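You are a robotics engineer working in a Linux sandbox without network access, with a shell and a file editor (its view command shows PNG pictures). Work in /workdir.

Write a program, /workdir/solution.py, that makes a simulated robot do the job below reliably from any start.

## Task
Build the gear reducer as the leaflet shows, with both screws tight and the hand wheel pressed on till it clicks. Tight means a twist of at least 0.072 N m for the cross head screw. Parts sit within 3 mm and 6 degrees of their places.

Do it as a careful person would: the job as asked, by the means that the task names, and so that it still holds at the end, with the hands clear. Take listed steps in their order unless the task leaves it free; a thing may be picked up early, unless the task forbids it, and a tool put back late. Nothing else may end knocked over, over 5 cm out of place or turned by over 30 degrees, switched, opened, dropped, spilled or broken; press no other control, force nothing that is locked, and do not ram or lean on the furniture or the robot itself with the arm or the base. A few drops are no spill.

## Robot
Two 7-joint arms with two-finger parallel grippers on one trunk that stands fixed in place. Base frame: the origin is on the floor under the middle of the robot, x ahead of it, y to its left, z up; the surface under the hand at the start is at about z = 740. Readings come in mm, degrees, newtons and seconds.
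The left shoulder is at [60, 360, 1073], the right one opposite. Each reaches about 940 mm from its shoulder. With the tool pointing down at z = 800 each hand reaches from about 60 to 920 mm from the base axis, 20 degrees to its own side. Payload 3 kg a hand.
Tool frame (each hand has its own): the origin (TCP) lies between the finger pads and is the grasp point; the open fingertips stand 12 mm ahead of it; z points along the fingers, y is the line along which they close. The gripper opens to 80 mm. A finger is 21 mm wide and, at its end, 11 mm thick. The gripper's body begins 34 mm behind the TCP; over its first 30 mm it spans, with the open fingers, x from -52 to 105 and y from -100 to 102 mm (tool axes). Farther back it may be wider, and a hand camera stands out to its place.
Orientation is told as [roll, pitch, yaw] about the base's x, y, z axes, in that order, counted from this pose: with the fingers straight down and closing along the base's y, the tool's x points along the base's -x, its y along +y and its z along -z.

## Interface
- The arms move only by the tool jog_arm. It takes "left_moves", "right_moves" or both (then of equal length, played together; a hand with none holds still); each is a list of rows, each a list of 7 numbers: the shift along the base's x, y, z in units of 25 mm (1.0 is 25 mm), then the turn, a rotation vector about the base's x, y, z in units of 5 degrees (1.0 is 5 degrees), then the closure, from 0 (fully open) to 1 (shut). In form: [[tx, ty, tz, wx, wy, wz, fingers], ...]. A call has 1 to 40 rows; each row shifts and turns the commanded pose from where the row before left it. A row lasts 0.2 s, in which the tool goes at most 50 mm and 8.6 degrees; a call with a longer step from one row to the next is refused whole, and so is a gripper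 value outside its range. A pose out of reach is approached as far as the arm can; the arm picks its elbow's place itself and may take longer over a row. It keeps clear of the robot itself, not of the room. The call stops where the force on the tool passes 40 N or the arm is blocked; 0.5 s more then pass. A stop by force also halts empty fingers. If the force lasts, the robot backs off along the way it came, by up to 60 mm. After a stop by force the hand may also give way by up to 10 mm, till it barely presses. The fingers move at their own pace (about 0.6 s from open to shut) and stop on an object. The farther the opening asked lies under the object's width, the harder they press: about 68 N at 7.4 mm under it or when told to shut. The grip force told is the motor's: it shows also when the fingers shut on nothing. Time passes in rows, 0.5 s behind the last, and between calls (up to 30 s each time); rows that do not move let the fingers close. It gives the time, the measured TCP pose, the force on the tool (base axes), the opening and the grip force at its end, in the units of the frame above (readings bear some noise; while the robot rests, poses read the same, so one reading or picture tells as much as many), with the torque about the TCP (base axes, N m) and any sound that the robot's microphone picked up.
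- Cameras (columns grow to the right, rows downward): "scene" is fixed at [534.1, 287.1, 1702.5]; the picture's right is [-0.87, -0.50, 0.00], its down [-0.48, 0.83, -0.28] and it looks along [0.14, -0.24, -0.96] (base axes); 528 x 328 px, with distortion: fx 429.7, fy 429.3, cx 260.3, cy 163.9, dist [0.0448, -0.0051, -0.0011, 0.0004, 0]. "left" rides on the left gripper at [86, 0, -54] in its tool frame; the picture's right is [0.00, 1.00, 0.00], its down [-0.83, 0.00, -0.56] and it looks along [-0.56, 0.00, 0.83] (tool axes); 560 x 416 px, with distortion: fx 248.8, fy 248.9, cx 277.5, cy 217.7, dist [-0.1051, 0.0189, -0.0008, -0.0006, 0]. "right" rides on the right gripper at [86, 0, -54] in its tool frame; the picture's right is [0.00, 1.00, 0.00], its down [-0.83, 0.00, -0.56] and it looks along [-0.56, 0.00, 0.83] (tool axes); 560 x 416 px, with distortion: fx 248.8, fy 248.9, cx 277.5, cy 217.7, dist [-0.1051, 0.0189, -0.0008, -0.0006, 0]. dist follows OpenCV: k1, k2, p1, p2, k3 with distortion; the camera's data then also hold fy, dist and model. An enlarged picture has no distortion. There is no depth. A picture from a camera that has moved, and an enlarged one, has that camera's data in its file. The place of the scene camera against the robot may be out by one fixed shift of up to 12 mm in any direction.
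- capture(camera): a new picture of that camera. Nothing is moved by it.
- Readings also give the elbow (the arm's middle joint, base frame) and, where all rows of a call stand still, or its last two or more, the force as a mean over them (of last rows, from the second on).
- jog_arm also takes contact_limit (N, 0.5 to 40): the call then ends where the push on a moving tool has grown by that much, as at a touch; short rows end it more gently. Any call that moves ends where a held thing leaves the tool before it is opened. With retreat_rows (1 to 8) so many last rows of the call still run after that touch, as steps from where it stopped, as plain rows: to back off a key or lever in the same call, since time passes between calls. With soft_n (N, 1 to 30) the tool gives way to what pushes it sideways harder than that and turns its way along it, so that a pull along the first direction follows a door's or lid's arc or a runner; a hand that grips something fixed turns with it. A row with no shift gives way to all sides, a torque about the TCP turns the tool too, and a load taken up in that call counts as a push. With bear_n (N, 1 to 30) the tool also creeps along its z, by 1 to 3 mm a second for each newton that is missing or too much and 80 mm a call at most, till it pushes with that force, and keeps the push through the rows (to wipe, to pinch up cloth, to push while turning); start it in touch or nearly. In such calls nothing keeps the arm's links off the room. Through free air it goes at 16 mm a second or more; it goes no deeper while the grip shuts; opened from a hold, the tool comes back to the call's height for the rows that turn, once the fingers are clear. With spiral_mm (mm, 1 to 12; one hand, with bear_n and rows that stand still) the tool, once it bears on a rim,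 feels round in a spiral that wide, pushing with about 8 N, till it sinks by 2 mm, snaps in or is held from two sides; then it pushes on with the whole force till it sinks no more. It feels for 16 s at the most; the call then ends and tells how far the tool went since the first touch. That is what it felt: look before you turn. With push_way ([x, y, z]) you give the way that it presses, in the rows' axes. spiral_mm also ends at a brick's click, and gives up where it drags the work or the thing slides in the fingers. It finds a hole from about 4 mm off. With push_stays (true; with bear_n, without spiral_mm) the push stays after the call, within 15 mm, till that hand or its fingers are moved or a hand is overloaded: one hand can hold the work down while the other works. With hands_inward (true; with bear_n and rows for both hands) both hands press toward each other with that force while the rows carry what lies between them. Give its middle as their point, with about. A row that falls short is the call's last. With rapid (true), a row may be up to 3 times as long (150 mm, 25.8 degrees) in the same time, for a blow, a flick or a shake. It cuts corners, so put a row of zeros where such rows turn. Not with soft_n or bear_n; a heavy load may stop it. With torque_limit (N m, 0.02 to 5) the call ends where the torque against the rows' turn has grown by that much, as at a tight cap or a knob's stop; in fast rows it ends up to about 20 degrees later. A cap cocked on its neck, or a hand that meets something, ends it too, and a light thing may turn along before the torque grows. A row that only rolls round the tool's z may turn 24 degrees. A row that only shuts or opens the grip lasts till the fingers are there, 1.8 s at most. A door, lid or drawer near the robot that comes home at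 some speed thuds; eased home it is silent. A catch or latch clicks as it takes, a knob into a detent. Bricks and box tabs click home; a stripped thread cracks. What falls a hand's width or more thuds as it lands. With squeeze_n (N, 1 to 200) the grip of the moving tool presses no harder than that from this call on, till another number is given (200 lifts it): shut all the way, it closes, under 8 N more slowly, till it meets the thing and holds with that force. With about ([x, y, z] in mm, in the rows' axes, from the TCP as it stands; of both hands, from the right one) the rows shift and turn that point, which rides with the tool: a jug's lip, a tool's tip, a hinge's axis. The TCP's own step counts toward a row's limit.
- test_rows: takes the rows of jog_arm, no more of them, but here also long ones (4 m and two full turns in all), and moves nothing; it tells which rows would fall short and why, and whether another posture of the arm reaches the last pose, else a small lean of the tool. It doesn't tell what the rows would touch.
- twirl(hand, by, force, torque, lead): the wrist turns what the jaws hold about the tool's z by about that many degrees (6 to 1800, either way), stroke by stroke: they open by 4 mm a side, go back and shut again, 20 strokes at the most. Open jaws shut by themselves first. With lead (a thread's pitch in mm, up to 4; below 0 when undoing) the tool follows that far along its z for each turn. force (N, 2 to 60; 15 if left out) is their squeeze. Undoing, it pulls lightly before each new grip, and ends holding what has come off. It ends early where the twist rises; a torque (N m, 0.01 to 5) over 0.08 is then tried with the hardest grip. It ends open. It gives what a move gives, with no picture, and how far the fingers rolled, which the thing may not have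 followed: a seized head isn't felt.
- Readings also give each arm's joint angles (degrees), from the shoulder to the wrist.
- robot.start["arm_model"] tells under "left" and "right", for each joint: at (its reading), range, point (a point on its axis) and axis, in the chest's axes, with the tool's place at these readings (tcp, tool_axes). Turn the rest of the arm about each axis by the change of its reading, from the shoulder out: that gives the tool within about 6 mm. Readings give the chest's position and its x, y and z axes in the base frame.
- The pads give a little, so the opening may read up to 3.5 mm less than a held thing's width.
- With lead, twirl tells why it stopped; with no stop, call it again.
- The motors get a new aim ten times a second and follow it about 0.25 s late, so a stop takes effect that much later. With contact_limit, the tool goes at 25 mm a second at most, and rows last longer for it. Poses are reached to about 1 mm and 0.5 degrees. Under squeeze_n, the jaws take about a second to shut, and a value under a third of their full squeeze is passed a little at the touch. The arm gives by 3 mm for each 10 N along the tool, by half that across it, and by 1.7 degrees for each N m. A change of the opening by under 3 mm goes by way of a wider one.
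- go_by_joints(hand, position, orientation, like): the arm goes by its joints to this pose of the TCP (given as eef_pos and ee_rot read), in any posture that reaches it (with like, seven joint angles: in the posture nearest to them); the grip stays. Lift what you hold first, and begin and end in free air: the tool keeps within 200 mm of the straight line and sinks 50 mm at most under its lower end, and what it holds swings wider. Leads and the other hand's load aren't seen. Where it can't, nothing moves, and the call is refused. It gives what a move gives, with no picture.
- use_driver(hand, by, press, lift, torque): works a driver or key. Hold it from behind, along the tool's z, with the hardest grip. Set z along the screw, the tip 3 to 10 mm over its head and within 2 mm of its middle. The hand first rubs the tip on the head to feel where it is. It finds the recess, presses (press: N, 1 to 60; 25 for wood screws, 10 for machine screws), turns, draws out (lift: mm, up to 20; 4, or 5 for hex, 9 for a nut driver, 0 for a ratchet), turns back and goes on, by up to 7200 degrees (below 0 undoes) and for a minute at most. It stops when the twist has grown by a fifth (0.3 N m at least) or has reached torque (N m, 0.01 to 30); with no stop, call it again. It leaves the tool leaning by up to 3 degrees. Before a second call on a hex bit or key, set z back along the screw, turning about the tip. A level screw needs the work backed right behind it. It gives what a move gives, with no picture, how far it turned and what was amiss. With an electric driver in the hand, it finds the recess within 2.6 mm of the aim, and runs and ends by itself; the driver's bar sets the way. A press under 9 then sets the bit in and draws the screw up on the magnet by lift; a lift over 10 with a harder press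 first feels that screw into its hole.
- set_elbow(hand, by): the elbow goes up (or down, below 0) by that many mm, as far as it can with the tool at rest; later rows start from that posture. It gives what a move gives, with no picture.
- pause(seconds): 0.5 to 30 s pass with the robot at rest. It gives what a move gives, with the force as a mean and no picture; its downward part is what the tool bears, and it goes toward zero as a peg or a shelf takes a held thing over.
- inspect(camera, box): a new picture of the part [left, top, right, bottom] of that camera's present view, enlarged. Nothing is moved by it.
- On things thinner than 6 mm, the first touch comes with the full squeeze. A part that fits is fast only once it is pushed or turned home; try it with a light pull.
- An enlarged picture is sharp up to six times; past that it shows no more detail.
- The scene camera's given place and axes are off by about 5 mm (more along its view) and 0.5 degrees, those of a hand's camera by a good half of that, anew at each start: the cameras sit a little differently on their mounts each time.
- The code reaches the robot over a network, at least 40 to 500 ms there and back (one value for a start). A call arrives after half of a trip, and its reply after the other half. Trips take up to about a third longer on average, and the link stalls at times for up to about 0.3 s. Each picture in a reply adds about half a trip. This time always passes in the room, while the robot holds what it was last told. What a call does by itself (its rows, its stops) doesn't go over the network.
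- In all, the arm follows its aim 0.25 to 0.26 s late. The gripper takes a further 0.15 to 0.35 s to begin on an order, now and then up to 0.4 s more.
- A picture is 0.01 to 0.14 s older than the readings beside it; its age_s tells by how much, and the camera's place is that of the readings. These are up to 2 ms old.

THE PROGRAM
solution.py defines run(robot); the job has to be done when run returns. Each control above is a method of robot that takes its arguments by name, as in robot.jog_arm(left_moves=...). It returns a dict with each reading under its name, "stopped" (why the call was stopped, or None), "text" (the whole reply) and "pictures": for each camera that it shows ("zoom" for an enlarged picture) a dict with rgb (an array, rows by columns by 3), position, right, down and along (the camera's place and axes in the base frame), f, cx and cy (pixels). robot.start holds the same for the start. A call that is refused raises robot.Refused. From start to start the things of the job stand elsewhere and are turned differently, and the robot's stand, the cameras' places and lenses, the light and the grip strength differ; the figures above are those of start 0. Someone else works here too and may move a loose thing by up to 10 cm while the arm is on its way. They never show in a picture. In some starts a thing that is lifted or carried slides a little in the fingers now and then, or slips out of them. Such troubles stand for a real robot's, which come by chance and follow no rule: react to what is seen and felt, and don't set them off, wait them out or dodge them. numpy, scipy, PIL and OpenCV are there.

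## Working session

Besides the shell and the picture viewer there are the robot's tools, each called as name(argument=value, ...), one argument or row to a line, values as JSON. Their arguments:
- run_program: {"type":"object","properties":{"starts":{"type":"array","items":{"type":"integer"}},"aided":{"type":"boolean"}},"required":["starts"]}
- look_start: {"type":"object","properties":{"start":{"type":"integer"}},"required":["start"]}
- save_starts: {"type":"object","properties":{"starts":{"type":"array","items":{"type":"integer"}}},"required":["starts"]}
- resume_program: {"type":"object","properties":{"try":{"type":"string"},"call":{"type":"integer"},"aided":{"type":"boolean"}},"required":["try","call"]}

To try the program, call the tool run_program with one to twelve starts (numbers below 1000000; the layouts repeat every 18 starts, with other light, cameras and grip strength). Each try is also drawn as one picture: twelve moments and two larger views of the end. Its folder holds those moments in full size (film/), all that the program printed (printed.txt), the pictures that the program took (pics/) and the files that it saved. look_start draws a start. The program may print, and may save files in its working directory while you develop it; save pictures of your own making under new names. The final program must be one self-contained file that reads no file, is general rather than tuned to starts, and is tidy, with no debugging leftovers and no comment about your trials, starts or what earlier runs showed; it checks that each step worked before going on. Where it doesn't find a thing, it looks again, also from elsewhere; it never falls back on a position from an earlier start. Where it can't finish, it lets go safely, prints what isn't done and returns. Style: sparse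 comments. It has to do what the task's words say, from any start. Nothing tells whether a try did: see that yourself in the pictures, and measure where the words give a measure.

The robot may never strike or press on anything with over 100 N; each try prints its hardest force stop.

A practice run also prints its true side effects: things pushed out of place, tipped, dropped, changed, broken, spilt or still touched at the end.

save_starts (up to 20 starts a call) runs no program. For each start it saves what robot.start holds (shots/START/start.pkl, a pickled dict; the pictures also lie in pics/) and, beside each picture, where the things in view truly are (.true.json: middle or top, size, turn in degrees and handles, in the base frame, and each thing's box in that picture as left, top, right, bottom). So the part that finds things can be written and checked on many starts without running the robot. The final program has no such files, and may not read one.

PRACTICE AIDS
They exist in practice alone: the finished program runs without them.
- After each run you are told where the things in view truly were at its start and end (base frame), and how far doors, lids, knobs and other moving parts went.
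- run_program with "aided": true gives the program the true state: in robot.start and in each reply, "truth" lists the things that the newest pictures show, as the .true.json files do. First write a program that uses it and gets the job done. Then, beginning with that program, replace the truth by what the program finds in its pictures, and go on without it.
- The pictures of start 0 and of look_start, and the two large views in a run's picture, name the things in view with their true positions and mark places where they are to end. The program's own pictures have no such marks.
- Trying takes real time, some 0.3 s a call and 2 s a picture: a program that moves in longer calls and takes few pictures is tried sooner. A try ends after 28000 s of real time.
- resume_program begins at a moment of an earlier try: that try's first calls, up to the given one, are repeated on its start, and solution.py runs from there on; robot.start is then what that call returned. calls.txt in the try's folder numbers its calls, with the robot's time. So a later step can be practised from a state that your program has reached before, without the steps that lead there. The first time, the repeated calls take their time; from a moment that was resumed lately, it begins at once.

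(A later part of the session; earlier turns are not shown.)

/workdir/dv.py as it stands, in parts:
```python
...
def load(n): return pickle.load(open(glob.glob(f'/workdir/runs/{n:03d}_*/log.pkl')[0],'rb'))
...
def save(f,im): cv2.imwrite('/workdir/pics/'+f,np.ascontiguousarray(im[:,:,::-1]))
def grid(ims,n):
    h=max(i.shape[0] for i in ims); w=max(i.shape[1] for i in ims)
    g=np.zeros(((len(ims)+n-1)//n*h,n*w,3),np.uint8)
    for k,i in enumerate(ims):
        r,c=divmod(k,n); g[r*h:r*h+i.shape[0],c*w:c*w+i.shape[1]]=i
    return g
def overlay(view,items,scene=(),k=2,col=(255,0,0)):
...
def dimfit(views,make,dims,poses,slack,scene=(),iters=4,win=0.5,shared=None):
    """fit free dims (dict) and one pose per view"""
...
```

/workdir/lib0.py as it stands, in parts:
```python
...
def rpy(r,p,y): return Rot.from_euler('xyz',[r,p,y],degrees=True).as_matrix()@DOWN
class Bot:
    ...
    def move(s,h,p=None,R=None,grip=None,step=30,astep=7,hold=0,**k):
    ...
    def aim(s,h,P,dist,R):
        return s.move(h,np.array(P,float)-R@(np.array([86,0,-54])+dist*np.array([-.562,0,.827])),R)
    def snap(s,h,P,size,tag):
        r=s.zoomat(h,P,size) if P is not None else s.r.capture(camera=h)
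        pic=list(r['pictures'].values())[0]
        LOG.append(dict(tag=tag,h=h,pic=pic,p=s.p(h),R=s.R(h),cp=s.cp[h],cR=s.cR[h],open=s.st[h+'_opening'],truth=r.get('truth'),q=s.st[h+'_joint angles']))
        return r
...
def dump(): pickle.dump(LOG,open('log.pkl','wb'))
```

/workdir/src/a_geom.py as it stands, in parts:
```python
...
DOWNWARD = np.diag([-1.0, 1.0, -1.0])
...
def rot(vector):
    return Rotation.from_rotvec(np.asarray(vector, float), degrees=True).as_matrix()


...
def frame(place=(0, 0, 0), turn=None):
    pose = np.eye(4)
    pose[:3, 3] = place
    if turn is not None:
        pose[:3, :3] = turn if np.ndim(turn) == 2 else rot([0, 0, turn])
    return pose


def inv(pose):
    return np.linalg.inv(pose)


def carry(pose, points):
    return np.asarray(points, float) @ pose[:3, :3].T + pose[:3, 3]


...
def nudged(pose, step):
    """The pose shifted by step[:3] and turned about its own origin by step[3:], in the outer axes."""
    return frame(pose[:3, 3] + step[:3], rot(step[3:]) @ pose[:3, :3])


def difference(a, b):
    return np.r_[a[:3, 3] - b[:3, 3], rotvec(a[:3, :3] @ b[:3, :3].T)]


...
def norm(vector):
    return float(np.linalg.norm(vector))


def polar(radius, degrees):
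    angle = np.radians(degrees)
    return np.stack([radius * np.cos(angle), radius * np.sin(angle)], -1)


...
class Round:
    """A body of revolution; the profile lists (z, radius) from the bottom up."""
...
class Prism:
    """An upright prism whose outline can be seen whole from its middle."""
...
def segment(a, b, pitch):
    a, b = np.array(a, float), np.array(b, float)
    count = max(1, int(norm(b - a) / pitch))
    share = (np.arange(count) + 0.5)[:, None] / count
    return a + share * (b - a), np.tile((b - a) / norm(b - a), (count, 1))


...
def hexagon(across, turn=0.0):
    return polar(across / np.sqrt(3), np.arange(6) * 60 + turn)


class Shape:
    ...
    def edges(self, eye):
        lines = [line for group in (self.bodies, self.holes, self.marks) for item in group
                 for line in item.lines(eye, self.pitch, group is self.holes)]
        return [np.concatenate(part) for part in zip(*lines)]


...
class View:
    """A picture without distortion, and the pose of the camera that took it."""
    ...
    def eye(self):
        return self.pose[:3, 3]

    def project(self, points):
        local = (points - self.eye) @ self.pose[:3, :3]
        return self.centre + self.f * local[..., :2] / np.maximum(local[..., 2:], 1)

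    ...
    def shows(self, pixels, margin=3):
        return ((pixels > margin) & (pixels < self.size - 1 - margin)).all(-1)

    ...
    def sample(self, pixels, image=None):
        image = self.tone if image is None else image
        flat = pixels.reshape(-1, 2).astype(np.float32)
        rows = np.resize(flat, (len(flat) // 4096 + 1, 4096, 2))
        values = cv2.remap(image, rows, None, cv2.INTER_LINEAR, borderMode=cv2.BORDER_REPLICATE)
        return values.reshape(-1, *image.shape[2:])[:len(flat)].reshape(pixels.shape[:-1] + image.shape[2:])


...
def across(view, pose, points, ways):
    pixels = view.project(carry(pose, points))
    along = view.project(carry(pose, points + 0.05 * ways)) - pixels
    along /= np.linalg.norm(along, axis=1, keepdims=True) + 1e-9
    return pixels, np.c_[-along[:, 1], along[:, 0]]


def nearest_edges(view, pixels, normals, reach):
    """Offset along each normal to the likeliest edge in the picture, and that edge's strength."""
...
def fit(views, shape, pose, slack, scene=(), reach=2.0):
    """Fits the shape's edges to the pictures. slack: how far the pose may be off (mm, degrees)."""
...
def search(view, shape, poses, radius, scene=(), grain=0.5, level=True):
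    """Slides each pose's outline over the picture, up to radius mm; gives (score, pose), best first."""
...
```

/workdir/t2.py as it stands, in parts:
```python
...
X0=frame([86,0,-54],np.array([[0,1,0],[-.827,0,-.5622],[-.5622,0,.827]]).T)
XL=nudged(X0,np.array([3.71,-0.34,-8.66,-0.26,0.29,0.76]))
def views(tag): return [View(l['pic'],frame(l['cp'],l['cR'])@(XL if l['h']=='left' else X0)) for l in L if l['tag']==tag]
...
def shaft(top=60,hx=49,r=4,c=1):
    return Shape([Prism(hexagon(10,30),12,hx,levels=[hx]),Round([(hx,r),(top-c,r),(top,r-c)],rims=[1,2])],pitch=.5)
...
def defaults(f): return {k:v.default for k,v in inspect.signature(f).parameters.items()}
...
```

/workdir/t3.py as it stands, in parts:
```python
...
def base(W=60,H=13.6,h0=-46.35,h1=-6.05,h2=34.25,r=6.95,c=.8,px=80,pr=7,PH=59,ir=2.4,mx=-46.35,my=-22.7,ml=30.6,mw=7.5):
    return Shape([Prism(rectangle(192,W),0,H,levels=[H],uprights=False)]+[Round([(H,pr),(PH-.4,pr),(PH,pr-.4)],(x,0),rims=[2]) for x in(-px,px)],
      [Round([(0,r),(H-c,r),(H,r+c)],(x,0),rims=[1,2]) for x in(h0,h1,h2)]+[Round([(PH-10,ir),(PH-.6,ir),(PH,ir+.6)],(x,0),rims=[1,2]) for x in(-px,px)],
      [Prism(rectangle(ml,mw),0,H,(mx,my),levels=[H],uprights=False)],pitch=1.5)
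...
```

View /workdir/pics/s.png

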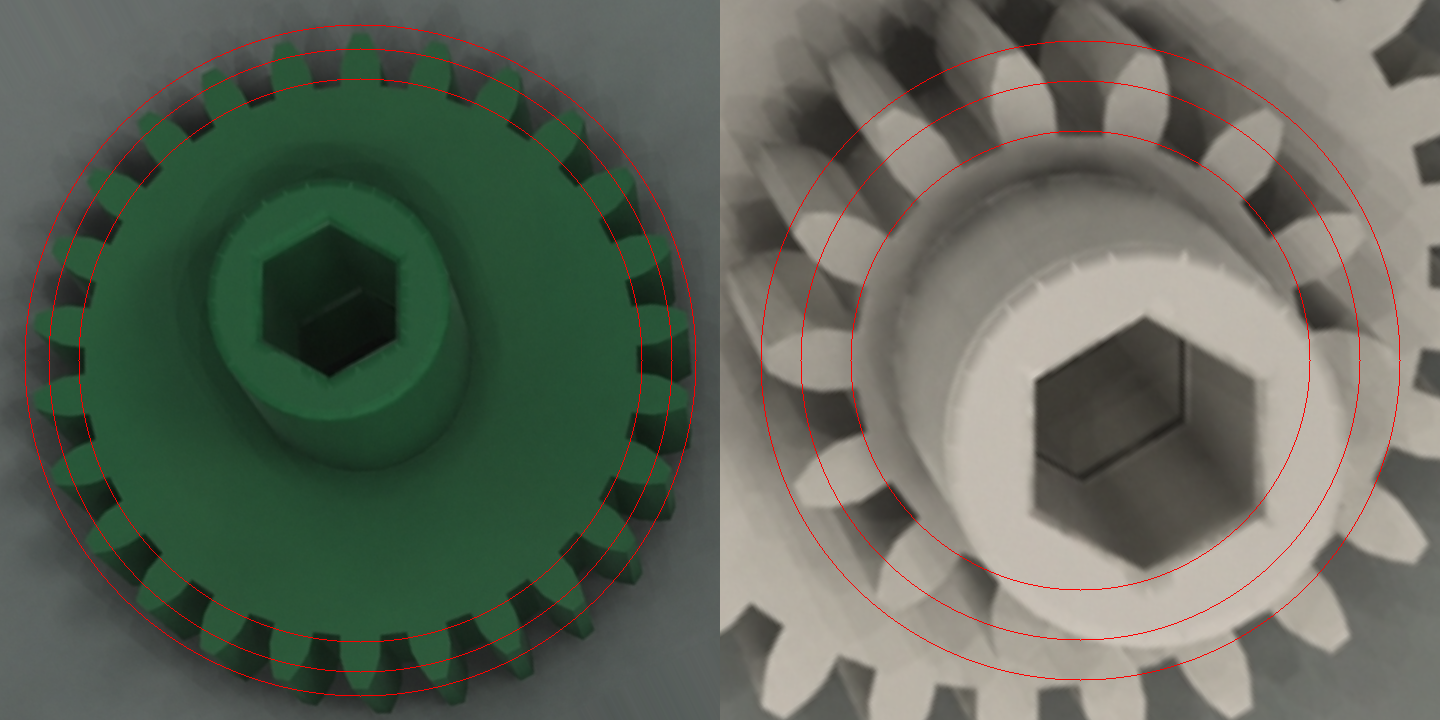

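```bash
cd /workdir; cat > t5.py <<'E'
from t2 import *
def teeth(n,phase=0,thin=.1,root=2.5):
    def half(r):
        roll=np.arccos(min(1,n*np.cos(np.radians(20))/r))
        return np.degrees((np.pi/2-thin)/n+0.0149-np.tan(roll)+roll)
    radii=np.array([n-root,n-.7,n+.7,n+2]); h=np.array([half(r) for r in radii])
    return np.concatenate([polar(np.r_[radii,radii[::-1]],np.r_[-h,h[::-1]]+(k+phase)*360/n) for k in range(n)])
def bore(af,c,h): return [Prism(hexagon(af,30),0,h,levels=[h-c],uprights=False),Prism(hexagon(af+2*c,30),h-c,h,levels=[h],uprights=False)]
def double(h1=10.5,h2=24,rh=9.5,af=10.4,c=.5,p1=0.,p2=0.,thin=.1,root=2.5,h=35):
    return Shape([Prism(teeth(26,p1,thin,root),0,h1,levels=[h1],uprights=False),Prism(teeth(14,p2,thin,root),h1,h2,levels=[h2],uprights=False),Round([(h2,rh),(h-.4,rh),(h,rh-.4)],rims=[0,2])],bore(af,c,h),pitch=.7)
def output(h1=10.5,rh=9.5,af=10.4,c=.5,p1=0.,thin=.1,root=2.5,h=22):
    return Shape([Prism(teeth(26,p1,thin,root),0,h1,levels=[h1],uprights=False),Round([(h1,rh),(h-.4,rh),(h,rh-.4)],rims=[0,2])],bore(af,c,h),pitch=.7)
def pinion(h1=10.5,rh=9.5,af=10.4,c=.5,p1=0.,thin=.1,root=2.5,h=35):
    return Shape([Prism(teeth(14,p1,thin,root),0,h1,levels=[h1],uprights=False),Round([(h1,rh),(h-.4,rh),(h,rh-.4)],rims=[0,2])],bore(af,c,h),pitch=.7)
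import json
def pv():
    j=json.load(open('runs/003_start1/pics/011_zoom.json')); j['rgb']=cv2.imread('runs/003_start1/pics/011_zoom.png')[:,:,::-1]
    v=View(j); v.pose=v.pose@inv(X0)@XL; return [v]
ims=[]
for tag,f,p,yaws,fixed in [('double',double,(671,350,740),[-95],['h']),('output',output,(646,-205,740),[-117],['h']),('pinion',pinion,(574,84,740),[-119],['h']),('bush',bush,(724,213,740),[0],['h']),('short',shaft,(846,347,744),[-68],['top']),('input',lambda top=78,hx=49,r=4,c=1:shaft(top,hx,r,c),(830,387,744),[-68],['top']),('screw',screw,(879,268,749),[0],['r']),('bridge',bridge,(862,38,754),[-103],[])]:
    V=views(tag) if tag!='pinion' else pv(); d=defaults(f); sh=f(); P=[]
    for k in fixed: d.pop(k)
    if 'p1' in d:
        sc={th:search(V[-1],f(p1=th),[frame(p,yaws[0])],8)[0][0] for th in (0,.5)}; print(sc); d['p1']=max(sc,key=sc.get); sh=f(**d)
    for v in V:
        s,T=search(v,sh,[frame(p,y) for y in yaws],8)[0]
        T=fit([v],sh,T,[5,5,5,1,1,2],reach=1.5).pose; P.append(T)
    print(tag,end=' ')
    d,P=dimfit(V,f,d,P,[5,5,5,.3,.3,2],iters=8,win=.5)
    print('   ',[difference(T,frame(p,yaws[0])) for T in P])
    ims+=[overlay(v,[(f(**d),T)],k=0.7) for v,T in zip(V,P)]
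save('s.png',grid(ims,4))
E
python3 t5.py
```

```text
{0: 0.31103523364143526, 0.5: 0.4850329602150076}
double {'h1': (9.89, 0.04), 'h2': (23.92, 0.03), 'rh': (9.51, 0.02), 'af': (10.47, 0.04), 'c': (0.31, 0.03), 'p1': (0.5, 0.04), 'p2': (0.0, 0.02), 'thin': (0.04, 0.01), 'root': (2.52, 0.02)} med 0.12
    [array([ 1.11, -0.91,  1.92, -0.05, -0.3 , -0.59]), array([ 1.25, -2.  ,  1.74,  0.13, -0.33, -0.87])]
{0: 0.379146836678161, 0.5: 0.5255539949663088}
output {'h1': (10.26, 0.03), 'rh': (9.51, 0.02), 'af': (10.5, 0.04), 'c': (0.01, 0.02), 'p1': (0.5, 0.03), 'thin': (0.05, 0.01), 'root': (2.5, 0.02)} med 0.12
    [array([ 2.49,  3.93,  1.71,  0.21,  0.08, -0.08]), array([ 1.88,  1.92, -1.7 ,  0.44, -0.08, -0.18])]
{0: 0.5274974646324937, 0.5: 0.43795255115554127}
pinion {'h1': (9.72, 0.12), 'rh': (9.55, 0.03), 'af': (10.43, 0.05), 'c': (0.38, 0.03), 'p1': (-0.02, 0.02), 'thin': (0.05, 0.02), 'root': (2.52, 0.04)} med 0.2
    [array([ 1.3 ,  0.5 ,  1.78,  0.25,  0.02, -0.14])]
bush {'s': (9.32, 0.02), 'rs': (6.92, 0.03), 'c': (0.4, 0.01), 'rb': (4.24, 0.01), 'cb': (0.81, 0.01)} med 0.15
    [array([ 0.43, -2.  ,  3.75, -0.02, -0.35,  0.  ]), array([-0.16, -0.69,  0.46,  0.06, -0.15,  0.11])]
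short {'hx': (48.93, 0.06), 'r': (4.01, 0.02), 'c': (0.98, 0.03)} med 0.27
    [array([ 1.04,  0.84, -0.1 ,  0.45,  1.53, -0.24]), array([ 2.87, -0.35,  2.41, -0.23, -0.33, -1.16])]
input {'hx': (49.55, 0.11), 'r': (3.97, 0.02), 'c': (0.79, 0.04)} med 0.31
    [array([ 3.66,  0.89,  2.54,  0.33,  0.11, -3.6 ]), array([ 5.53, -0.68,  0.79, -0.19, -0.88,  5.53])]
screw {'s': (11.94, 0.03), 'rs': (2.51, 0.02), 'c': (0.85, 0.01), 'ri': (2.91, 0.01)} med 0.39
    [array([ 2.9 ,  0.7 ,  1.76,  0.39, -0.32,  0.22]), array([ 2.97, -0.18,  1.  ,  0.65,  1.21, -0.14])]
bridge {'h0': (-46.57, 0.11), 'h1': (-5.98, 0.13), 'h2': (34.57, 0.12), 'r': (4.31, 0.04), 'c': (1.24, 0.03), 'px': (80.31, 0.07), 'rs': (2.78, 0.05), 'mx': (-46.63, 0.13), 'my': (-9.82, 0.08), 'ml': (31.27, 0.17), 'mw': (5.57, 0.11), 'W': (25.59, 0.11), 'H': (8.16, 0.05)} med 0.1
    [array([ 0.81, -0.04,  2.07,  0.56,  1.52,  0.07]), array([ 2.95,  0.18,  2.11,  0.51,  1.5 , -0.23])]
```

```bash
cd /workdir; cat > t6.py <<'E'
from t2 import *
def rect(v,T,f,xr,yr,s,tick=10):
    X,Y=np.meshgrid(np.arange(xr[0],xr[1],1/s),np.arange(yr[0],yr[1],1/s))
    im=v.sample(v.project(carry(T,f(X,Y))),v.rgb).copy()
    for x in range(int(np.ceil(xr[0]/tick))*tick,xr[1],tick):
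        for y in range(int(np.ceil(yr[0]/tick))*tick,yr[1],tick):
            cv2.circle(im,(int((x-xr[0])*s),int((y-yr[0])*s)),3 if x==0 or y==0 else 1,(255,0,0),-1)
    return im
V=views('hand')
a=rect(V[0],frame([560,-60,950],DOWNWARD),lambda X,Y:np.stack([X,0*X+100,Y],-1),(-40,40),(-100,20),4)
b=rect(V[0],frame([560,-60,950],DOWNWARD),lambda X,Y:np.stack([X,0*X,Y],-1),(-60,115),(-100,20),4)
c=rect(V[1],frame([560,-60,950],rot([0,0,90])@DOWNWARD),lambda X,Y:np.stack([0*X-10,X,Y],-1),(-10,110),(-100,20),4)
L5=load(5)
ims=[]
for i in (24,25,26):
    l=L5[i]; v=View(l['pic'],XL); o=l['open']/2
    ims.append(rect(v,np.eye(4),lambda X,Y:np.stack([0*X+9,X+o,-Y],-1),(-5,30),(-16,30),12,5))
save('s.png',grid([np.hstack([a,b,c]),np.hstack(ims)],1))
E
python3 t6.py
```

```text
(no output)
```

View /workdir/pics/s.png

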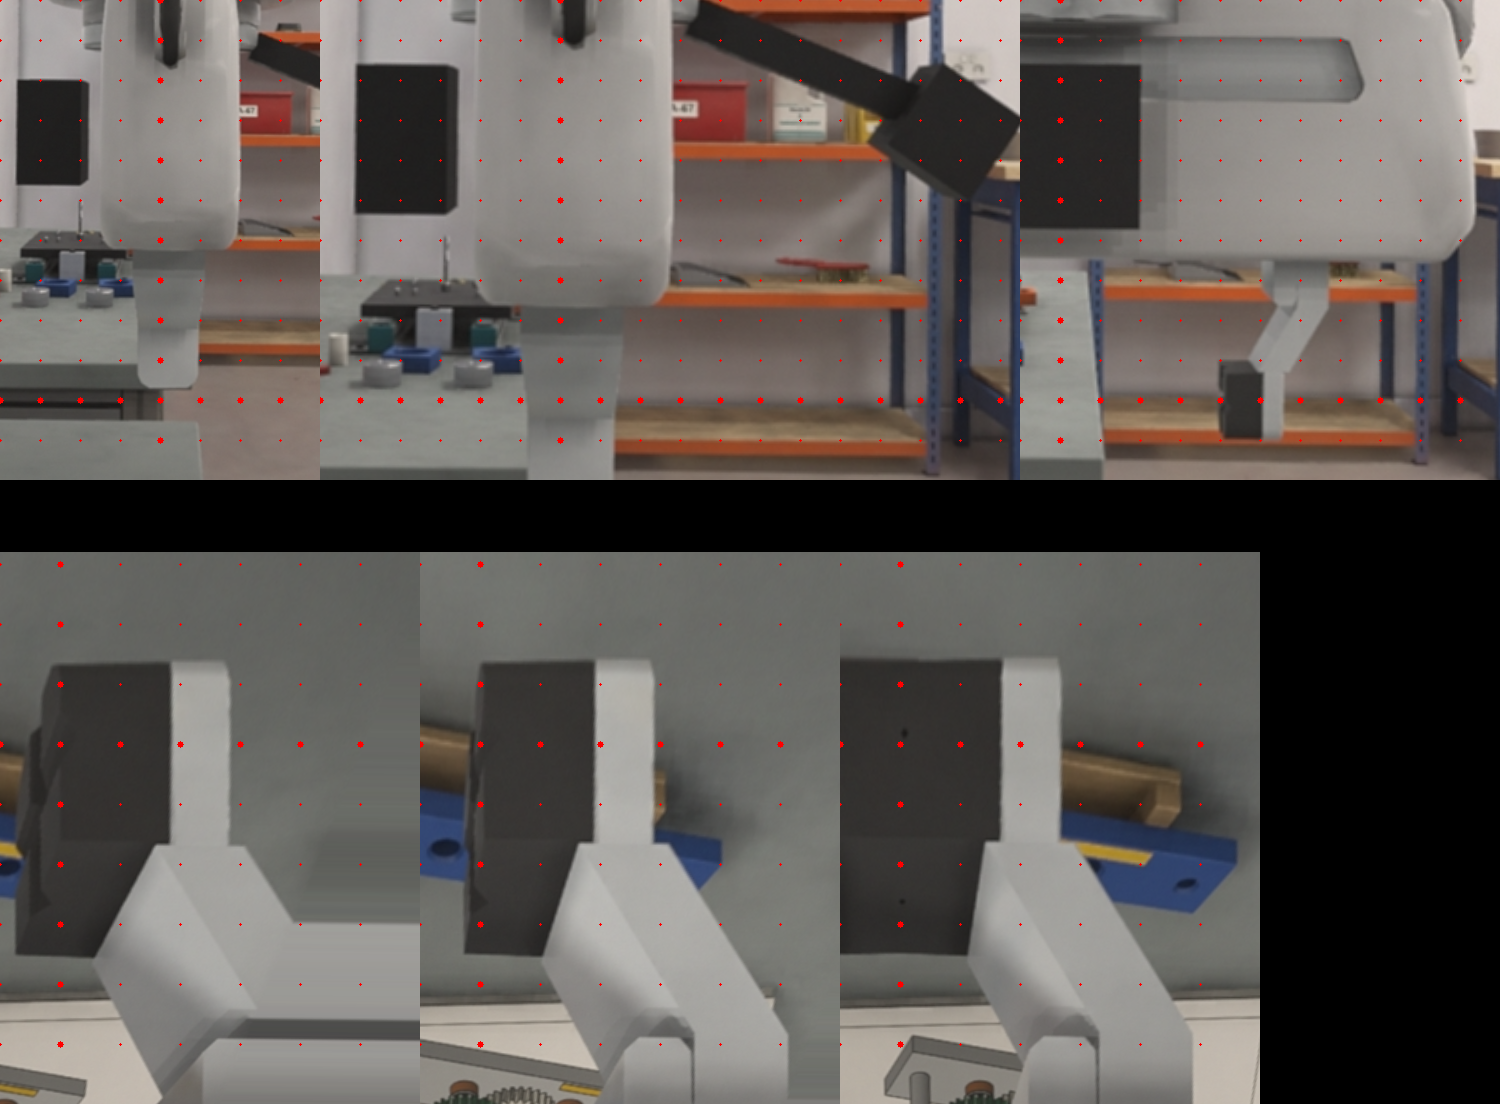

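```bash
cd /workdir; cat lib0.py - > solution.py <<'E'
def run(robot):
    np.set_printoptions(precision=2,suppress=True)
    b=Bot(robot); rng=np.random.default_rng(1)
    T=robot.start['truth']
    def g(n,i=0): return np.array([t for t in T if t['name']==n][i]['centre'])
    P=g('reducer base')*[1,1,0]+[0,0,765]
    b.move('right',[450,-450,1000])
    for h,s in(('left',1),('right',-1)):
        for yaw in (np.linspace(20,-200,16) if s>0 else np.linspace(100,-110,16)):
            for k in range(9):
                R=rpy(rng.uniform(-15,15),rng.uniform(-25,20),yaw); d=rng.uniform(200,250)
                p=P-R@(np.array([86,0,-54])+d*np.array([-.562,0,.827]))
                w=p-R[:,2]*207-[60,360*s,1073]
                if np.linalg.norm(w)<760 and p[2]>850: break
            r=b.aim(h,P,d,R)
            if not r['stopped']: b.snap(h,P,170,'base')
        b.move(h,[700,480*s,900],rpy(0,0,0))
        b.move(h,[700,480*s,800],rpy(0,0,0))
        for gr in (0,0.4,0.8):
            b.move(h,grip=gr,hold=5); b.snap(h,b.p(h)+[0,0,8],85,'fingers')
        b.move(h,[700,480*s,760],grip=1,hold=3)
        for i in range(7):
            r=b.move(h,b.cp[h]-[0,0,2 if i<3 else 1.5],hold=4); print(h,b.cp[h][2].round(1),b.p(h)[2],r[h+'_force'])
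        b.move(h,[700,480*s,800],grip=0)
        b.move(h,[450,450*s,1000])
    dump()
E
```

```text
(no output)
```

run_program(
  starts=[2,11],
  aided=true,
)

```text
start 2: the program ran to its end; ended at 143 s after 101 calls; force stops 0; side effects: none; picture: runs/007_start2/film.png
truly, at the start (base frame, mm): reducer base middle [653.0, 52.0, 769.0], turned -69.0 degrees; flanged bush middle [867.0, 102.0, 748.0], turned -91.0 degrees; input shaft middle [781.0, 325.0, 783.0], turned -89.0 degrees; flanged bush middle [855.0, 218.0, 748.0], turned -123.0 degrees; short shaft middle [782.0, 282.0, 774.0], turned -89.0 degrees; flanged bush middle [602.0, 365.0, 748.0], turned -69.0 degrees; short shaft middle [782.0, 239.0, 774.0], turned -89.0 degrees; pinion gear middle [662.0, 241.0, 757.0], turned -84.0 degrees; double gear middle [612.0, 305.0, 757.0], turned -88.0 degrees; gear spacer middle [656.0, -151.0, 747.0], turned -77.0 degrees; output gear middle [589.0, -187.0, 751.0], turned -95.0 degrees; bearing bridge middle [848.0, -44.0, 758.0], turned -93.0 degrees; hand wheel middle [708.0, -164.0, 749.0], turned -55.0 degrees
truly, at the end (base frame, mm): reducer base middle [653.0, 52.0, 769.0], turned -69.0 degrees; flanged bush middle [867.0, 102.0, 748.0], turned -91.0 degrees; input shaft middle [781.0, 325.0, 783.0], turned -89.0 degrees; flanged bush middle [855.0, 218.0, 748.0], turned -123.0 degrees; short shaft middle [782.0, 282.0, 774.0], turned -89.0 degrees; flanged bush middle [602.0, 365.0, 748.0], turned -69.0 degrees; short shaft middle [782.0, 239.0, 774.0], turned -89.0 degrees; pinion gear middle [662.0, 241.0, 757.0], turned -84.0 degrees; double gear middle [612.0, 305.0, 757.0], turned -88.0 degrees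; gear spacer middle [656.0, -151.0, 747.0], turned -77.0 degrees; output gear middle [589.0, -187.0, 751.0], turned -95.0 degrees; bearing bridge middle [848.0, -44.0, 758.0], turned -93.0 degrees; hand wheel middle [708.0, -164.0, 749.0], turned -55.0 degrees
left 758.0 791.0 [-0.3, -0.3, 0.3]
left 756.0 790.7 [-0.6, 0.4, -0.5]
left 754.0 787.0 [-0.1, 0.3, 0.0]
left 752.5 784.5 [-0.4, -0.2, 0.4]
left 751.0 784.2 [-0.3, 0.0, -0.1]
left 749.5 781.9 [0.0, 0.5, 0.1]
left 748.0 781.0 [-0.4, 0.3, 0.6]
right 758.0 767.7 [0.0, 0.1, -0.7]
right 756.0 764.5 [-0.6, -0.4, -0.8]
right 754.0 761.8 [-0.2, -1.4, 0.4]
right 752.5 761.6 [0.2, -0.2, 0.4]
right 751.0 760.2 [-0.3, 1.4, 0.2]
right 749.5 758.8 [0.0, -0.4, -0.5]
right 748.0 757.5 [-0.5, -0.8, -0.8]

start 11: the program ran to its end; ended at 127 s after 101 calls; force stops 0; side effects: none; picture: runs/007_start11/film.png
truly, at the start (base frame, mm): reducer base middle [660.0, 29.0, 769.0], turned -90.0 degrees; flanged bush middle [715.0, 162.0, 748.0], turned -59.0 degrees; input shaft middle [807.0, 336.0, 783.0], turned -96.0 degrees; flanged bush middle [734.0, 220.0, 748.0], turned -121.0 degrees; short shaft middle [803.0, 293.0, 774.0], turned -96.0 degrees; flanged bush middle [701.0, 279.0, 748.0], turned -102.0 degrees; short shaft middle [798.0, 250.0, 774.0], turned -96.0 degrees; pinion gear middle [632.0, 234.0, 757.0], turned -74.0 degrees; double gear middle [638.0, 352.0, 757.0], turned -92.0 degrees; gear spacer middle [586.0, -54.0, 747.0], turned -57.0 degrees; output gear middle [632.0, -215.0, 751.0], turned -75.0 degrees; bearing bridge middle [785.0, -22.0, 758.0], turned -110.0 degrees; cross head screw middle [794.0, 207.0, 757.0], turned -96.0 degrees; cross head screw middle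 [789.0, 165.0, 757.0], turned -96.0 degrees; hand wheel middle [807.0, -150.0, 749.0], turned -75.0 degrees; bridge rest middle [785.0, -22.0, 747.0], turned -110.0 degrees
truly, at the end (base frame, mm): reducer base middle [660.0, 29.0, 769.0], turned -90.0 degrees; flanged bush middle [715.0, 162.0, 748.0], turned -59.0 degrees; input shaft middle [807.0, 336.0, 783.0], turned -96.0 degrees; flanged bush middle [734.0, 220.0, 748.0], turned -121.0 degrees; short shaft middle [803.0, 293.0, 774.0], turned -96.0 degrees; flanged bush middle [701.0, 279.0, 748.0], turned -102.0 degrees; short shaft middle [798.0, 250.0, 774.0], turned -96.0 degrees; pinion gear middle [632.0, 234.0, 757.0], turned -74.0 degrees; double gear middle [638.0, 352.0, 757.0], turned -92.0 degrees; gear spacer middle [586.0, -54.0, 747.0], turned -57.0 degrees; output gear middle [632.0, -215.0, 751.0], turned -75.0 degrees; bearing bridge middle [785.0, -22.0, 758.0], turned -110.0 degrees; hand wheel middle [807.0, -150.0, 749.0], turned -75.0 degrees
left 758.0 797.5 [-1.1, -0.1, -0.3]
left 756.0 795.2 [0.0, -0.3, -0.5]
left 754.0 793.7 [-0.5, 0.4, 0.1]
left 752.5 792.7 [0.0, -0.4, 0.6]
left 751.0 791.1 [0.2, 0.3, 0.7]
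left 749.5 788.2 [0.9, 0.3, -0.4]
left 748.0 787.4 [-0.4, 1.0, 0.1]
right 758.0 769.6 [-1.0, 0.0, 0.3]
right 756.0 766.4 [-1.1, 0.5, -0.1]
right 754.0 764.4 [1.0, 0.8, -0.9]
right 752.5 763.0 [-0.2, -0.7, -1.0]
right 751.0 760.7 [-0.6, -0.1, 0.3]
right 749.5 760.3 [0.0, 0.2, -0.7]
right 748.0 758.4 [-0.5, 0.7, 0.1]
```

```bash
cd /workdir; python3 - <<'E'
from dv import *
L=pickle.load(open('runs/007_start2/log.pkl','rb'))
for l in L:
    print(l['h'],l['tag'],l['cp'].round(0),l['p']-l['cp'],Rot.from_matrix(l['R']@l['cR'].T).as_rotvec(degrees=True).round(1),np.round(l['q']).astype(int))
E
```

```text
left base [660.  54. 886.] [-1.56  0.85 -0.35] [ 0.  -0.3  0. ] [16 42 10 84  5 68 42]
left base [595.  16. 881.] [-0.41  2.09 -0.29] [-0.1 -0.   0.1] [ 35  30   1 107 -24  47  60]
left base [593.  39. 891.] [-0.01  1.    0.62] [-0.1  0.2  0. ] [ 28  25   6 112 -21  42  40]
left base [647.  90. 899.] [1.03 0.28 0.25] [-0.1  0.   0. ] [ 6 34 18 96  4 60 -4]
left base [651.  68. 893.] [ 0.19 -0.34 -0.44] [ 0.2 -0.  -0.2] [13 38 16 89 -8 65 -8]
left base [609. 116. 874.] [ 0.66  1.64 -1.02] [ 0.  -0.2 -0.2] [ -6  24  28 128   2  15 -37]
left base [644. 133. 891.] [-1.07  1.3   0.04] [-0.1 -0.  -0.2] [-12  30  32 112   0  41 -53]
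left base [662. 116. 913.] [-0.15  1.17  0.96] [ 0.1  0.1 -0.1] [ -4  33  29 100 -12  56 -55]
left base [624.  80. 899.] [-0.21  0.98  1.04] [0.2 0.  0. ] [  7  25  21 116 -37  35 -43]
left base [706. 135. 892.] [ 0.08  0.26 -0.22] [ 0.1  0.1 -0. ] [-13  47  36  85 -10  64 -92]
left base [704. 123. 879.] [-1.18  0.51 -0.31] [-0.2 -0.   0.1] [ -15   48   40   88  -12   59 -104]
left base [675.  97. 915.] [ 0.38  1.97 -1.27] [-0.1  0.1 -0.2] [ -11   34   37  106  -27   40 -102]
left base [704.  38. 911.] [-0.37  1.41 -0.49] [-0.1 -0.1 -0. ] [   9   50   31   71  -35   76 -111]
left base [705.  61. 906.] [ 0.28 -1.82  1.12] [-0.1 -0.2  0.1] [  -5   47   39   84  -30   61 -130]
left base [667.  25. 909.] [-0.8  -0.69  1.16] [-0.3 -0.2 -0.1] [   2   39   35   96  -46   53 -125]
left base [667.  73. 899.] [-0.87 -1.47 -0.31] [-0.3 -0.2  0.1] [ -23   42   50  110  -38   31 -155]
left fingers [700. 480. 800.] [ -23.8 -262.6   33.6] [-11.   11.2 101.7] [ -56   99   89  105  -91   80 -209]
left fingers [700. 480. 800.] [ -23.9 -262.8   33.6] [-11.   11.2 101.7] [ -56   99   89  105  -91   80 -209]
left fingers [700. 480. 800.] [ -23.9 -262.8   33.6] [-11.   11.2 101.7] [ -56   99   89  105  -91   80 -209]
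right base [654. -47. 871.] [-2.82 -0.02 -0.41] [ 0.1  0.  -0.1] [  21   32    5  108   38   32 -105]
right base [629.  14. 911.] [-1.7  -1.19 -1.1 ] [-0.  -0.2  0. ] [ 39  31  -5 101  -8  44 -46]
right base [659. -32. 874.] [-2.28 -0.43 -1.9 ] [ 0.2 -0.3  0. ] [ 16  37  10  98  24  47 -67]
right base [647. -11. 893.] [-2.05 -0.56 -2.39] [ 0.  -0.2  0.1] [ 26  35   2  95  15  52 -40]
right base [600.  52. 914.] [-1.35 -0.86 -0.81] [-0.2 -0.3 -0.2] [ -8  64  72  87 -72  87  29]
right base [635.  60. 888.] [-0.17  0.01 -0.41] [-0.2 -0.1  0. ] [ -2  79  80  68 -77  98  34]
right base [564.   0. 879.] [-0.96  0.62  0.28] [ 0.1 -0.4 -0.3] [ -40   81   82  122 -104   61   69]
right base [600.  72. 881.] [-1.12 -1.02 -0.37] [0.1 0.  0. ] [ -9  76  80  88 -86  88  76]
right base [579.  55. 876.] [0.46 0.82 0.24] [-0.  -0.3 -0.3] [-23  76  81 107 -97  73  98]
right base [608. 110. 878.] [-12.55 -21.9   -2.42] [ 6.8 -3.9  7.4] [ -6  76  79  86 -88  89 100]
right base [621.  59. 896.] [-12.99 -21.97  -0.32] [ 5.7 -8.2  4.4] [-29  83  85 104 -89  68 111]
right base [607.  69. 910.] [-13.27 -21.91  -0.23] [ 3.5 -9.5  4.1] [ 36  26   1 116   3  18  84]
right base [650.  86. 884.] [-12.7  -23.73  -0.7 ] [ 1.9 -8.9  5.5] [ 20  42  20  89 -22  49 112]
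right base [613. 108. 871.] [ 17.26 -40.79   9.07] [ 5.9  8.8 15.5] [ 24  40  17  92 -26  45 119]
right base [661.  79. 898.] [ 17.02 -39.88   9.77] [12.1  1.6 14.5] [ 12  45  23  82   2  53 109]
right base [652.  68. 913.] [ 15.8  -40.11   8.65] [10.2 -2.8 15.6] [ 14  35  19  99  13  33 113]
right fingers [ 700. -480.  800.] [ 15.1 -37.5   8.1] [-4.2 11.3 14.5] [-23  48  14  87 -22  58 -14]
right fingers [ 700. -480.  800.] [ 15.1 -37.5   8.2] [-4.2 11.2 14.5] [-23  48  14  87 -22  58 -14]
right fingers [ 700. -480.  800.] [ 15.1 -37.5   8.2] [-4.2 11.2 14.5] [-23  48  14  87 -22  58 -14]
```

```bash
cd /workdir; cat >> src/a_geom.py <<'E'


class Strokes:
    """Free lines that only count as edges."""

    def __init__(self, pairs):
        self.pairs = pairs

    def lines(self, eye, pitch, hollow):
        return [segment(a, b, pitch) for a, b in self.pairs]
E
cat > t7.py <<'E'
from t3 import *
sh=base()
out={}
for s,B in((2,frame([653,52,740],-69)),(11,frame([660,29,740],-90)),(1,frame([708,22,740],-78))):
    L=pickle.load(open(f'runs/007_start{s}/log.pkl','rb')) if s!=1 else load(5)[:11]+load(5)[23:]
    for h in('left','right'):
        ls=[l for l in L if l['h']==h and l['tag']=='base']
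        if not ls: continue
        tools=[frame(l['cp'],l['cR']) if norm(l['cp']-l['p'])<4 else frame(l['p'],l['R']) for l in ls]
        tools=[frame((t[:3,3]+l['p']+(l['pic']['position']-l['R']@[86,0,-54]))/3,t[:3,:3]) for t,l in zip(tools,ls)]
        C=[]
        for l,T in zip(ls,tools):
            v=View(l['pic'],T@X0); P=search(v,sh,[B],15,grain=1)[0][1]
            for r in(4,1.5): f=fit([v],sh,P,[8,8,8,2,2,2],reach=r); P=f.pose
            C.append(inv(v.pose)@P)
        def res(x): return np.array([difference(T@nudged(X0,x[:6])@c,nudged(B,x[6:]))*[1,1,1,3,3,3] for T,c in zip(tools,C)]).ravel()
        r=least_squares(res,np.zeros(12),loss='soft_l1'); print(s,h,r.x,(res(r.x).reshape(-1,6)/[1,1,1,3,3,3]).std(0))
        r2=least_squares(lambda x:np.r_[res(x),x[8:11]*20],np.zeros(12),loss='soft_l1'); print('   fixed table',r2.x)
        out[s,h]=(nudged(X0,r2.x[:6]),[l for l in L if l['h']==h and l['tag']=='fingers'])
pickle.dump(out,open('he.pkl','wb'))
E
python3 t7.py
```

```text
2 left [-0.55  0.69 -0.09 -0.28  0.2  -0.17  0.86  0.2   0.65  0.07  0.06  0.3 ] [0.56 0.46 0.38 0.15 0.14 0.13]
   fixed table [-0.47  0.61  0.59 -0.3   0.17 -0.17  0.85  0.17  0.    0.01  0.01  0.31]
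2 right [ 2.01  1.03 -6.28  0.17 -0.12  0.1   0.65  0.61 -0.17 -0.04  0.05  0.29] [0.46 0.49 0.45 0.12 0.12 0.13]
   fixed table [ 2.09  0.94 -6.4   0.15 -0.14  0.1   0.63  0.59 -0.   -0.01  0.01  0.29]
11 left [-4.16  1.    3.75  0.48  0.11 -0.45 -0.21 -0.27 -0.16  0.01  0.03  0.31] [0.48 0.65 0.29 0.16 0.11 0.11]
   fixed table [-4.14  1.01  3.61  0.47  0.1  -0.43 -0.21 -0.27 -0.    0.    0.01  0.29]
11 right [-0.67  1.28 -1.9  -0.11 -0.05 -0.44  0.03 -0.22  0.17 -0.   -0.17  0.4 ] [0.47 0.7  0.45 0.15 0.18 0.15]
   fixed table [-0.91  1.6  -1.9  -0.11  0.02 -0.31  0.03 -0.2   0.    0.   -0.03  0.27]
1 left [ 3.7  -0.31 -8.91 -0.22  0.3   0.62 -0.11 -0.47  1.82  0.08 -0.1  -0.91] [0.56 0.41 0.63 0.15 0.21 0.3 ]
   fixed table [ 3.79 -0.03 -7.14 -0.15  0.32  0.59  0.02 -0.37  0.    0.01 -0.01 -0.88]
```

```bash
cd /workdir; cat > t8.py <<'E'
from t3 import *
out=pickle.load(open('he.pkl','rb'))
def fingers(o,x=8.75,tip=6.9,rear=-8.3,far=-8.3,y1=9.2,y2=14,a0=15.5,a1=24.5,b0=8.5,b1=17,c0=7.5,c1=7.5,y0=.5):
    P=[]
    for s in(-1,1):
        p=lambda x,y,z:(x,s*(o+y),z)
        P+=[(p(x,y1,rear+1),p(x,y1,tip-1)),(p(x,y2,rear+1),p(x,y2,tip-1)),(p(x,1,tip),p(x,y2-1,tip)),(p(-x,1,far),p(-x,6.5,far)),(p(x,1,rear),p(x,7,rear)),
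            (p(10.5,a0,-10),p(10.5,a1,-22)),(p(x-1,c0,rear),p(1-x,c1,rear)),(p(-10,b0,-10),p(-10,b1,-22))]
    return Shape([Round([(900,1),(901,1)],rims=[])],marks=[Strokes(P)],pitch=.7)
import inspect
d={k:v.default for k,v in inspect.signature(fingers).parameters.items() if k not in('o','y0')}
data=[]
for key,(X,ls) in out.items():
    for l in ls:
        if l['open']>5 and 'dist' not in l['pic']: data.append((key,View(l['pic'],X),l['open']/2))
keys=list(d); x=np.array([d[k] for k in keys])+.003; cams=list(out); dx=np.zeros((len(cams),6))
for it in range(8):
    obs=[]
    for key,v,o in data:
        T=nudged(np.eye(4),dx[cams.index(key)]); P,W=fingers(o,**dict(zip(keys,x))).edges(v.eye); px,n=across(v,T,P,W); off,st=nearest_edges(v,px,n,8 if it<3 else 3)
        w=np.clip(st/.1,0,1)*v.shows(px); J=np.zeros((len(P),len(x)+dx.size))
        for i in range(len(x)):
            e=x.copy(); e[i]+=1e-5; J[:,i]=((v.project(carry(T,fingers(o,**dict(zip(keys,e))).edges(v.eye)[0]))-px)*n).sum(1)/1e-5
        k=len(x)+6*cams.index(key); J[:,k:k+6]=np.stack([((v.project(carry(nudged(T,s),P))-px)*n).sum(1) for s in np.eye(6)*.01],1)/.01
        obs.append((J,off,w))
    J,off,w0=(np.concatenate(a) for a in zip(*obs)); pr=np.diag(np.r_[np.ones(len(x))*.1,np.tile([10,10,10,100,100,100],len(cams))]); s=np.zeros(J.shape[1])
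    for _ in range(5):
        w=w0/(1+((off-J@s)/(2 if it<3 else .7))**2); s=np.linalg.solve(J.T@(J*w[:,None])+pr,J.T@(w*off)-pr@np.r_[0*x,dx.ravel()])
    x+=s[:len(x)]; dx+=s[len(x):].reshape(-1,6)
d=dict(zip(keys,x.round(2).tolist())); print(d,np.median(np.abs(off)[w0>.5])); print(dx)
save('s.png',grid([overlay(v,[(fingers(o,**d),nudged(np.eye(4),dx[cams.index(k)]))],k=1.2) for k,v,o in data[3:5]+data[9:11]],2))
E
python3 t8.py
```

```text
{'x': 9.02, 'tip': 9.52, 'rear': -5.68, 'far': -8.38, 'y1': 9.36, 'y2': 14.26, 'a0': 17.02, 'a1': 24.83, 'b0': 10.76, 'b1': 17.06, 'c0': 8.13, 'c1': 8.11} 0.22137656807899475
[[-0.21 -0.05 -0.18 -0.01  0.02 -0.08]
 [-0.1   0.1  -0.04  0.06 -0.04 -0.09]
 [-0.27 -0.11 -0.09  0.14 -0.06 -0.12]
 [-0.4  -0.28  0.37 -0.02 -0.09 -0.1 ]
 [-0.73  0.7  -0.05 -0.16 -0.07  0.21]]
```

View /workdir/pics/s.png

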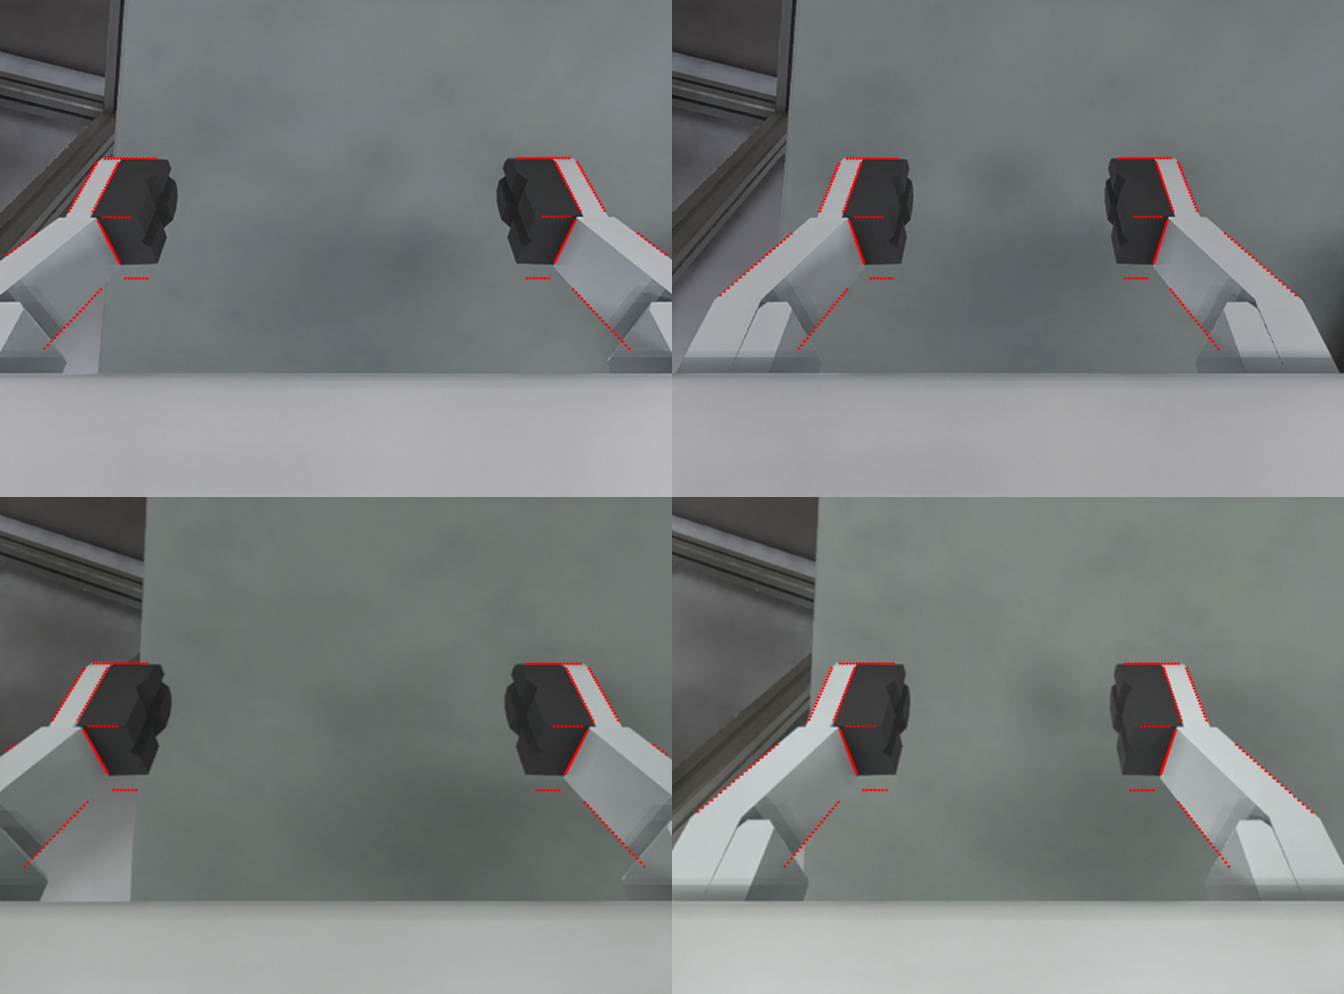

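```bash
cd /workdir; python3 - <<'E'
s=open('t8.py').read()
s=s.replace("x=8.75,tip=6.9,rear=-8.3,far=-8.3,y1=9.2,y2=14,a0=15.5,a1=24.5,b0=8.5,b1=17,c0=7.5,c1=7.5,y0=.5","x=9,tip=9.5,rear=-5.7,far=-5.7,y1=9.36,y2=14.26,a0=17,a1=24.8,b0=10.7,b1=17,c0=8.1,c1=8.1,body=-34.5,y0=.5")
s=s.replace("    return Shape([Round","    P+=[((-14,-45,body),(-14,45,body))]\n    return Shape([Round")
s=s.replace("(p(x,1,rear),p(x,7,rear)),","").replace("(-14,-45,body),(-14,45,body)","(17,-45,body),(17,45,body)")
s=s.replace("cams=list(out)","cams=list(out)").replace("for key,(X,ls) in out.items():","out[1,'left']=(nudged(out[1,'left'][0],np.array([0,0,2.,0,0,0])),out[1,'left'][1])\nfor key,(X,ls) in out.items():")
s+='''
for key,v,o in data:
    X=out[key][0]; X=inv(nudged(np.eye(4),dx[cams.index(key)]))@X
    v.pose=X0; sh=fingers(o,**d)
    c=[search(v,sh,[frame(X0[:3,2]*k)],8,level=False)[0] for k in range(-15,16,3)]; sc,T=max(c,key=lambda a:a[0])
    f=fit([v],sh,T,[5,5,5,.4,.4,.4],reach=2); print(key,round(o),round(sc,2),round(f.support,2),difference(X@inv(inv(f.pose)@X0),np.eye(4)),f.spread)
'''
open('t8.py','w').write(s)
E
python3 t8.py
```

```text
{'x': 8.98, 'tip': 10.01, 'rear': -5.54, 'far': -4.84, 'y1': 9.41, 'y2': 14.32, 'a0': 17.37, 'a1': 25.17, 'b0': 11.01, 'b1': 17.33, 'c0': 7.98, 'c1': 7.96, 'body': -34.75} 0.19527451694011688
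[[-0.33 -0.05 -0.53 -0.03 -0.07 -0.09]
 [-0.16  0.11 -0.45  0.06  0.16 -0.09]
 [-0.42 -0.11 -0.41  0.12 -0.31 -0.12]
 [-0.47 -0.28 -0.03 -0.04  0.06 -0.1 ]
 [-0.71  0.7   1.41 -0.18  0.2   0.21]]
(2, 'left') 40 0.5 0.89 [ 0.07 -0.23 -0.11 -0.31  0.97 -0.48] [0.04 0.06 0.03 0.07 0.08 0.13]
(2, 'left') 24 0.53 0.91 [-0.15 -0.01  0.1  -0.06  0.12 -0.12] [0.04 0.03 0.04 0.06 0.08 0.14]
(2, 'left') 8 0.6 0.94 [ 0.14 -0.   -0.1  -0.01 -0.15 -0.02] [0.06 0.02 0.05 0.06 0.09 0.18]
(2, 'right') 40 0.69 0.91 [-0.03  0.05  0.04  0.05  0.07  0.07] [0.04 0.06 0.04 0.06 0.07 0.12]
(2, 'right') 24 0.69 0.95 [ 0.08  0.01 -0.05  0.04 -0.03  0.07] [0.05 0.03 0.04 0.07 0.07 0.15]
(2, 'right') 8 0.69 0.95 [-0.1  -0.02  0.06  0.06  0.05  0.16] [0.07 0.02 0.06 0.08 0.09 0.2 ]
(11, 'left') 40 0.67 0.94 [ 0.04  0.06 -0.03  0.11  0.06  0.1 ] [0.04 0.06 0.03 0.05 0.07 0.11]
(11, 'left') 24 0.61 0.9 [-0.03 -0.02 -0.   -0.02 -0.04 -0.05] [0.04 0.03 0.03 0.05 0.07 0.13]
(11, 'left') 8 0.65 0.9 [ 0.01  0.   -0.02 -0.01 -0.08 -0.08] [0.06 0.02 0.05 0.06 0.09 0.18]
(11, 'right') 40 0.59 0.97 [-0.08  0.02  0.07 -0.    0.11 -0.01] [0.04 0.05 0.03 0.05 0.07 0.11]
(11, 'right') 24 0.62 0.96 [ 0.15 -0.   -0.1  -0.01 -0.1  -0.03] [0.04 0.03 0.04 0.06 0.07 0.13]
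(11, 'right') 8 0.65 0.93 [-0.14 -0.03  0.08  0.01  0.08  0.03] [0.06 0.02 0.05 0.07 0.09 0.19]
(1, 'left') 20 0.59 0.94 [-0.18  0.01  0.14  0.03  0.18  0.12] [0.04 0.02 0.03 0.07 0.06 0.13]
(1, 'left') 8 0.62 0.94 [ 0.22  0.01 -0.13  0.08 -0.1   0.16] [0.05 0.01 0.04 0.06 0.06 0.14]
```

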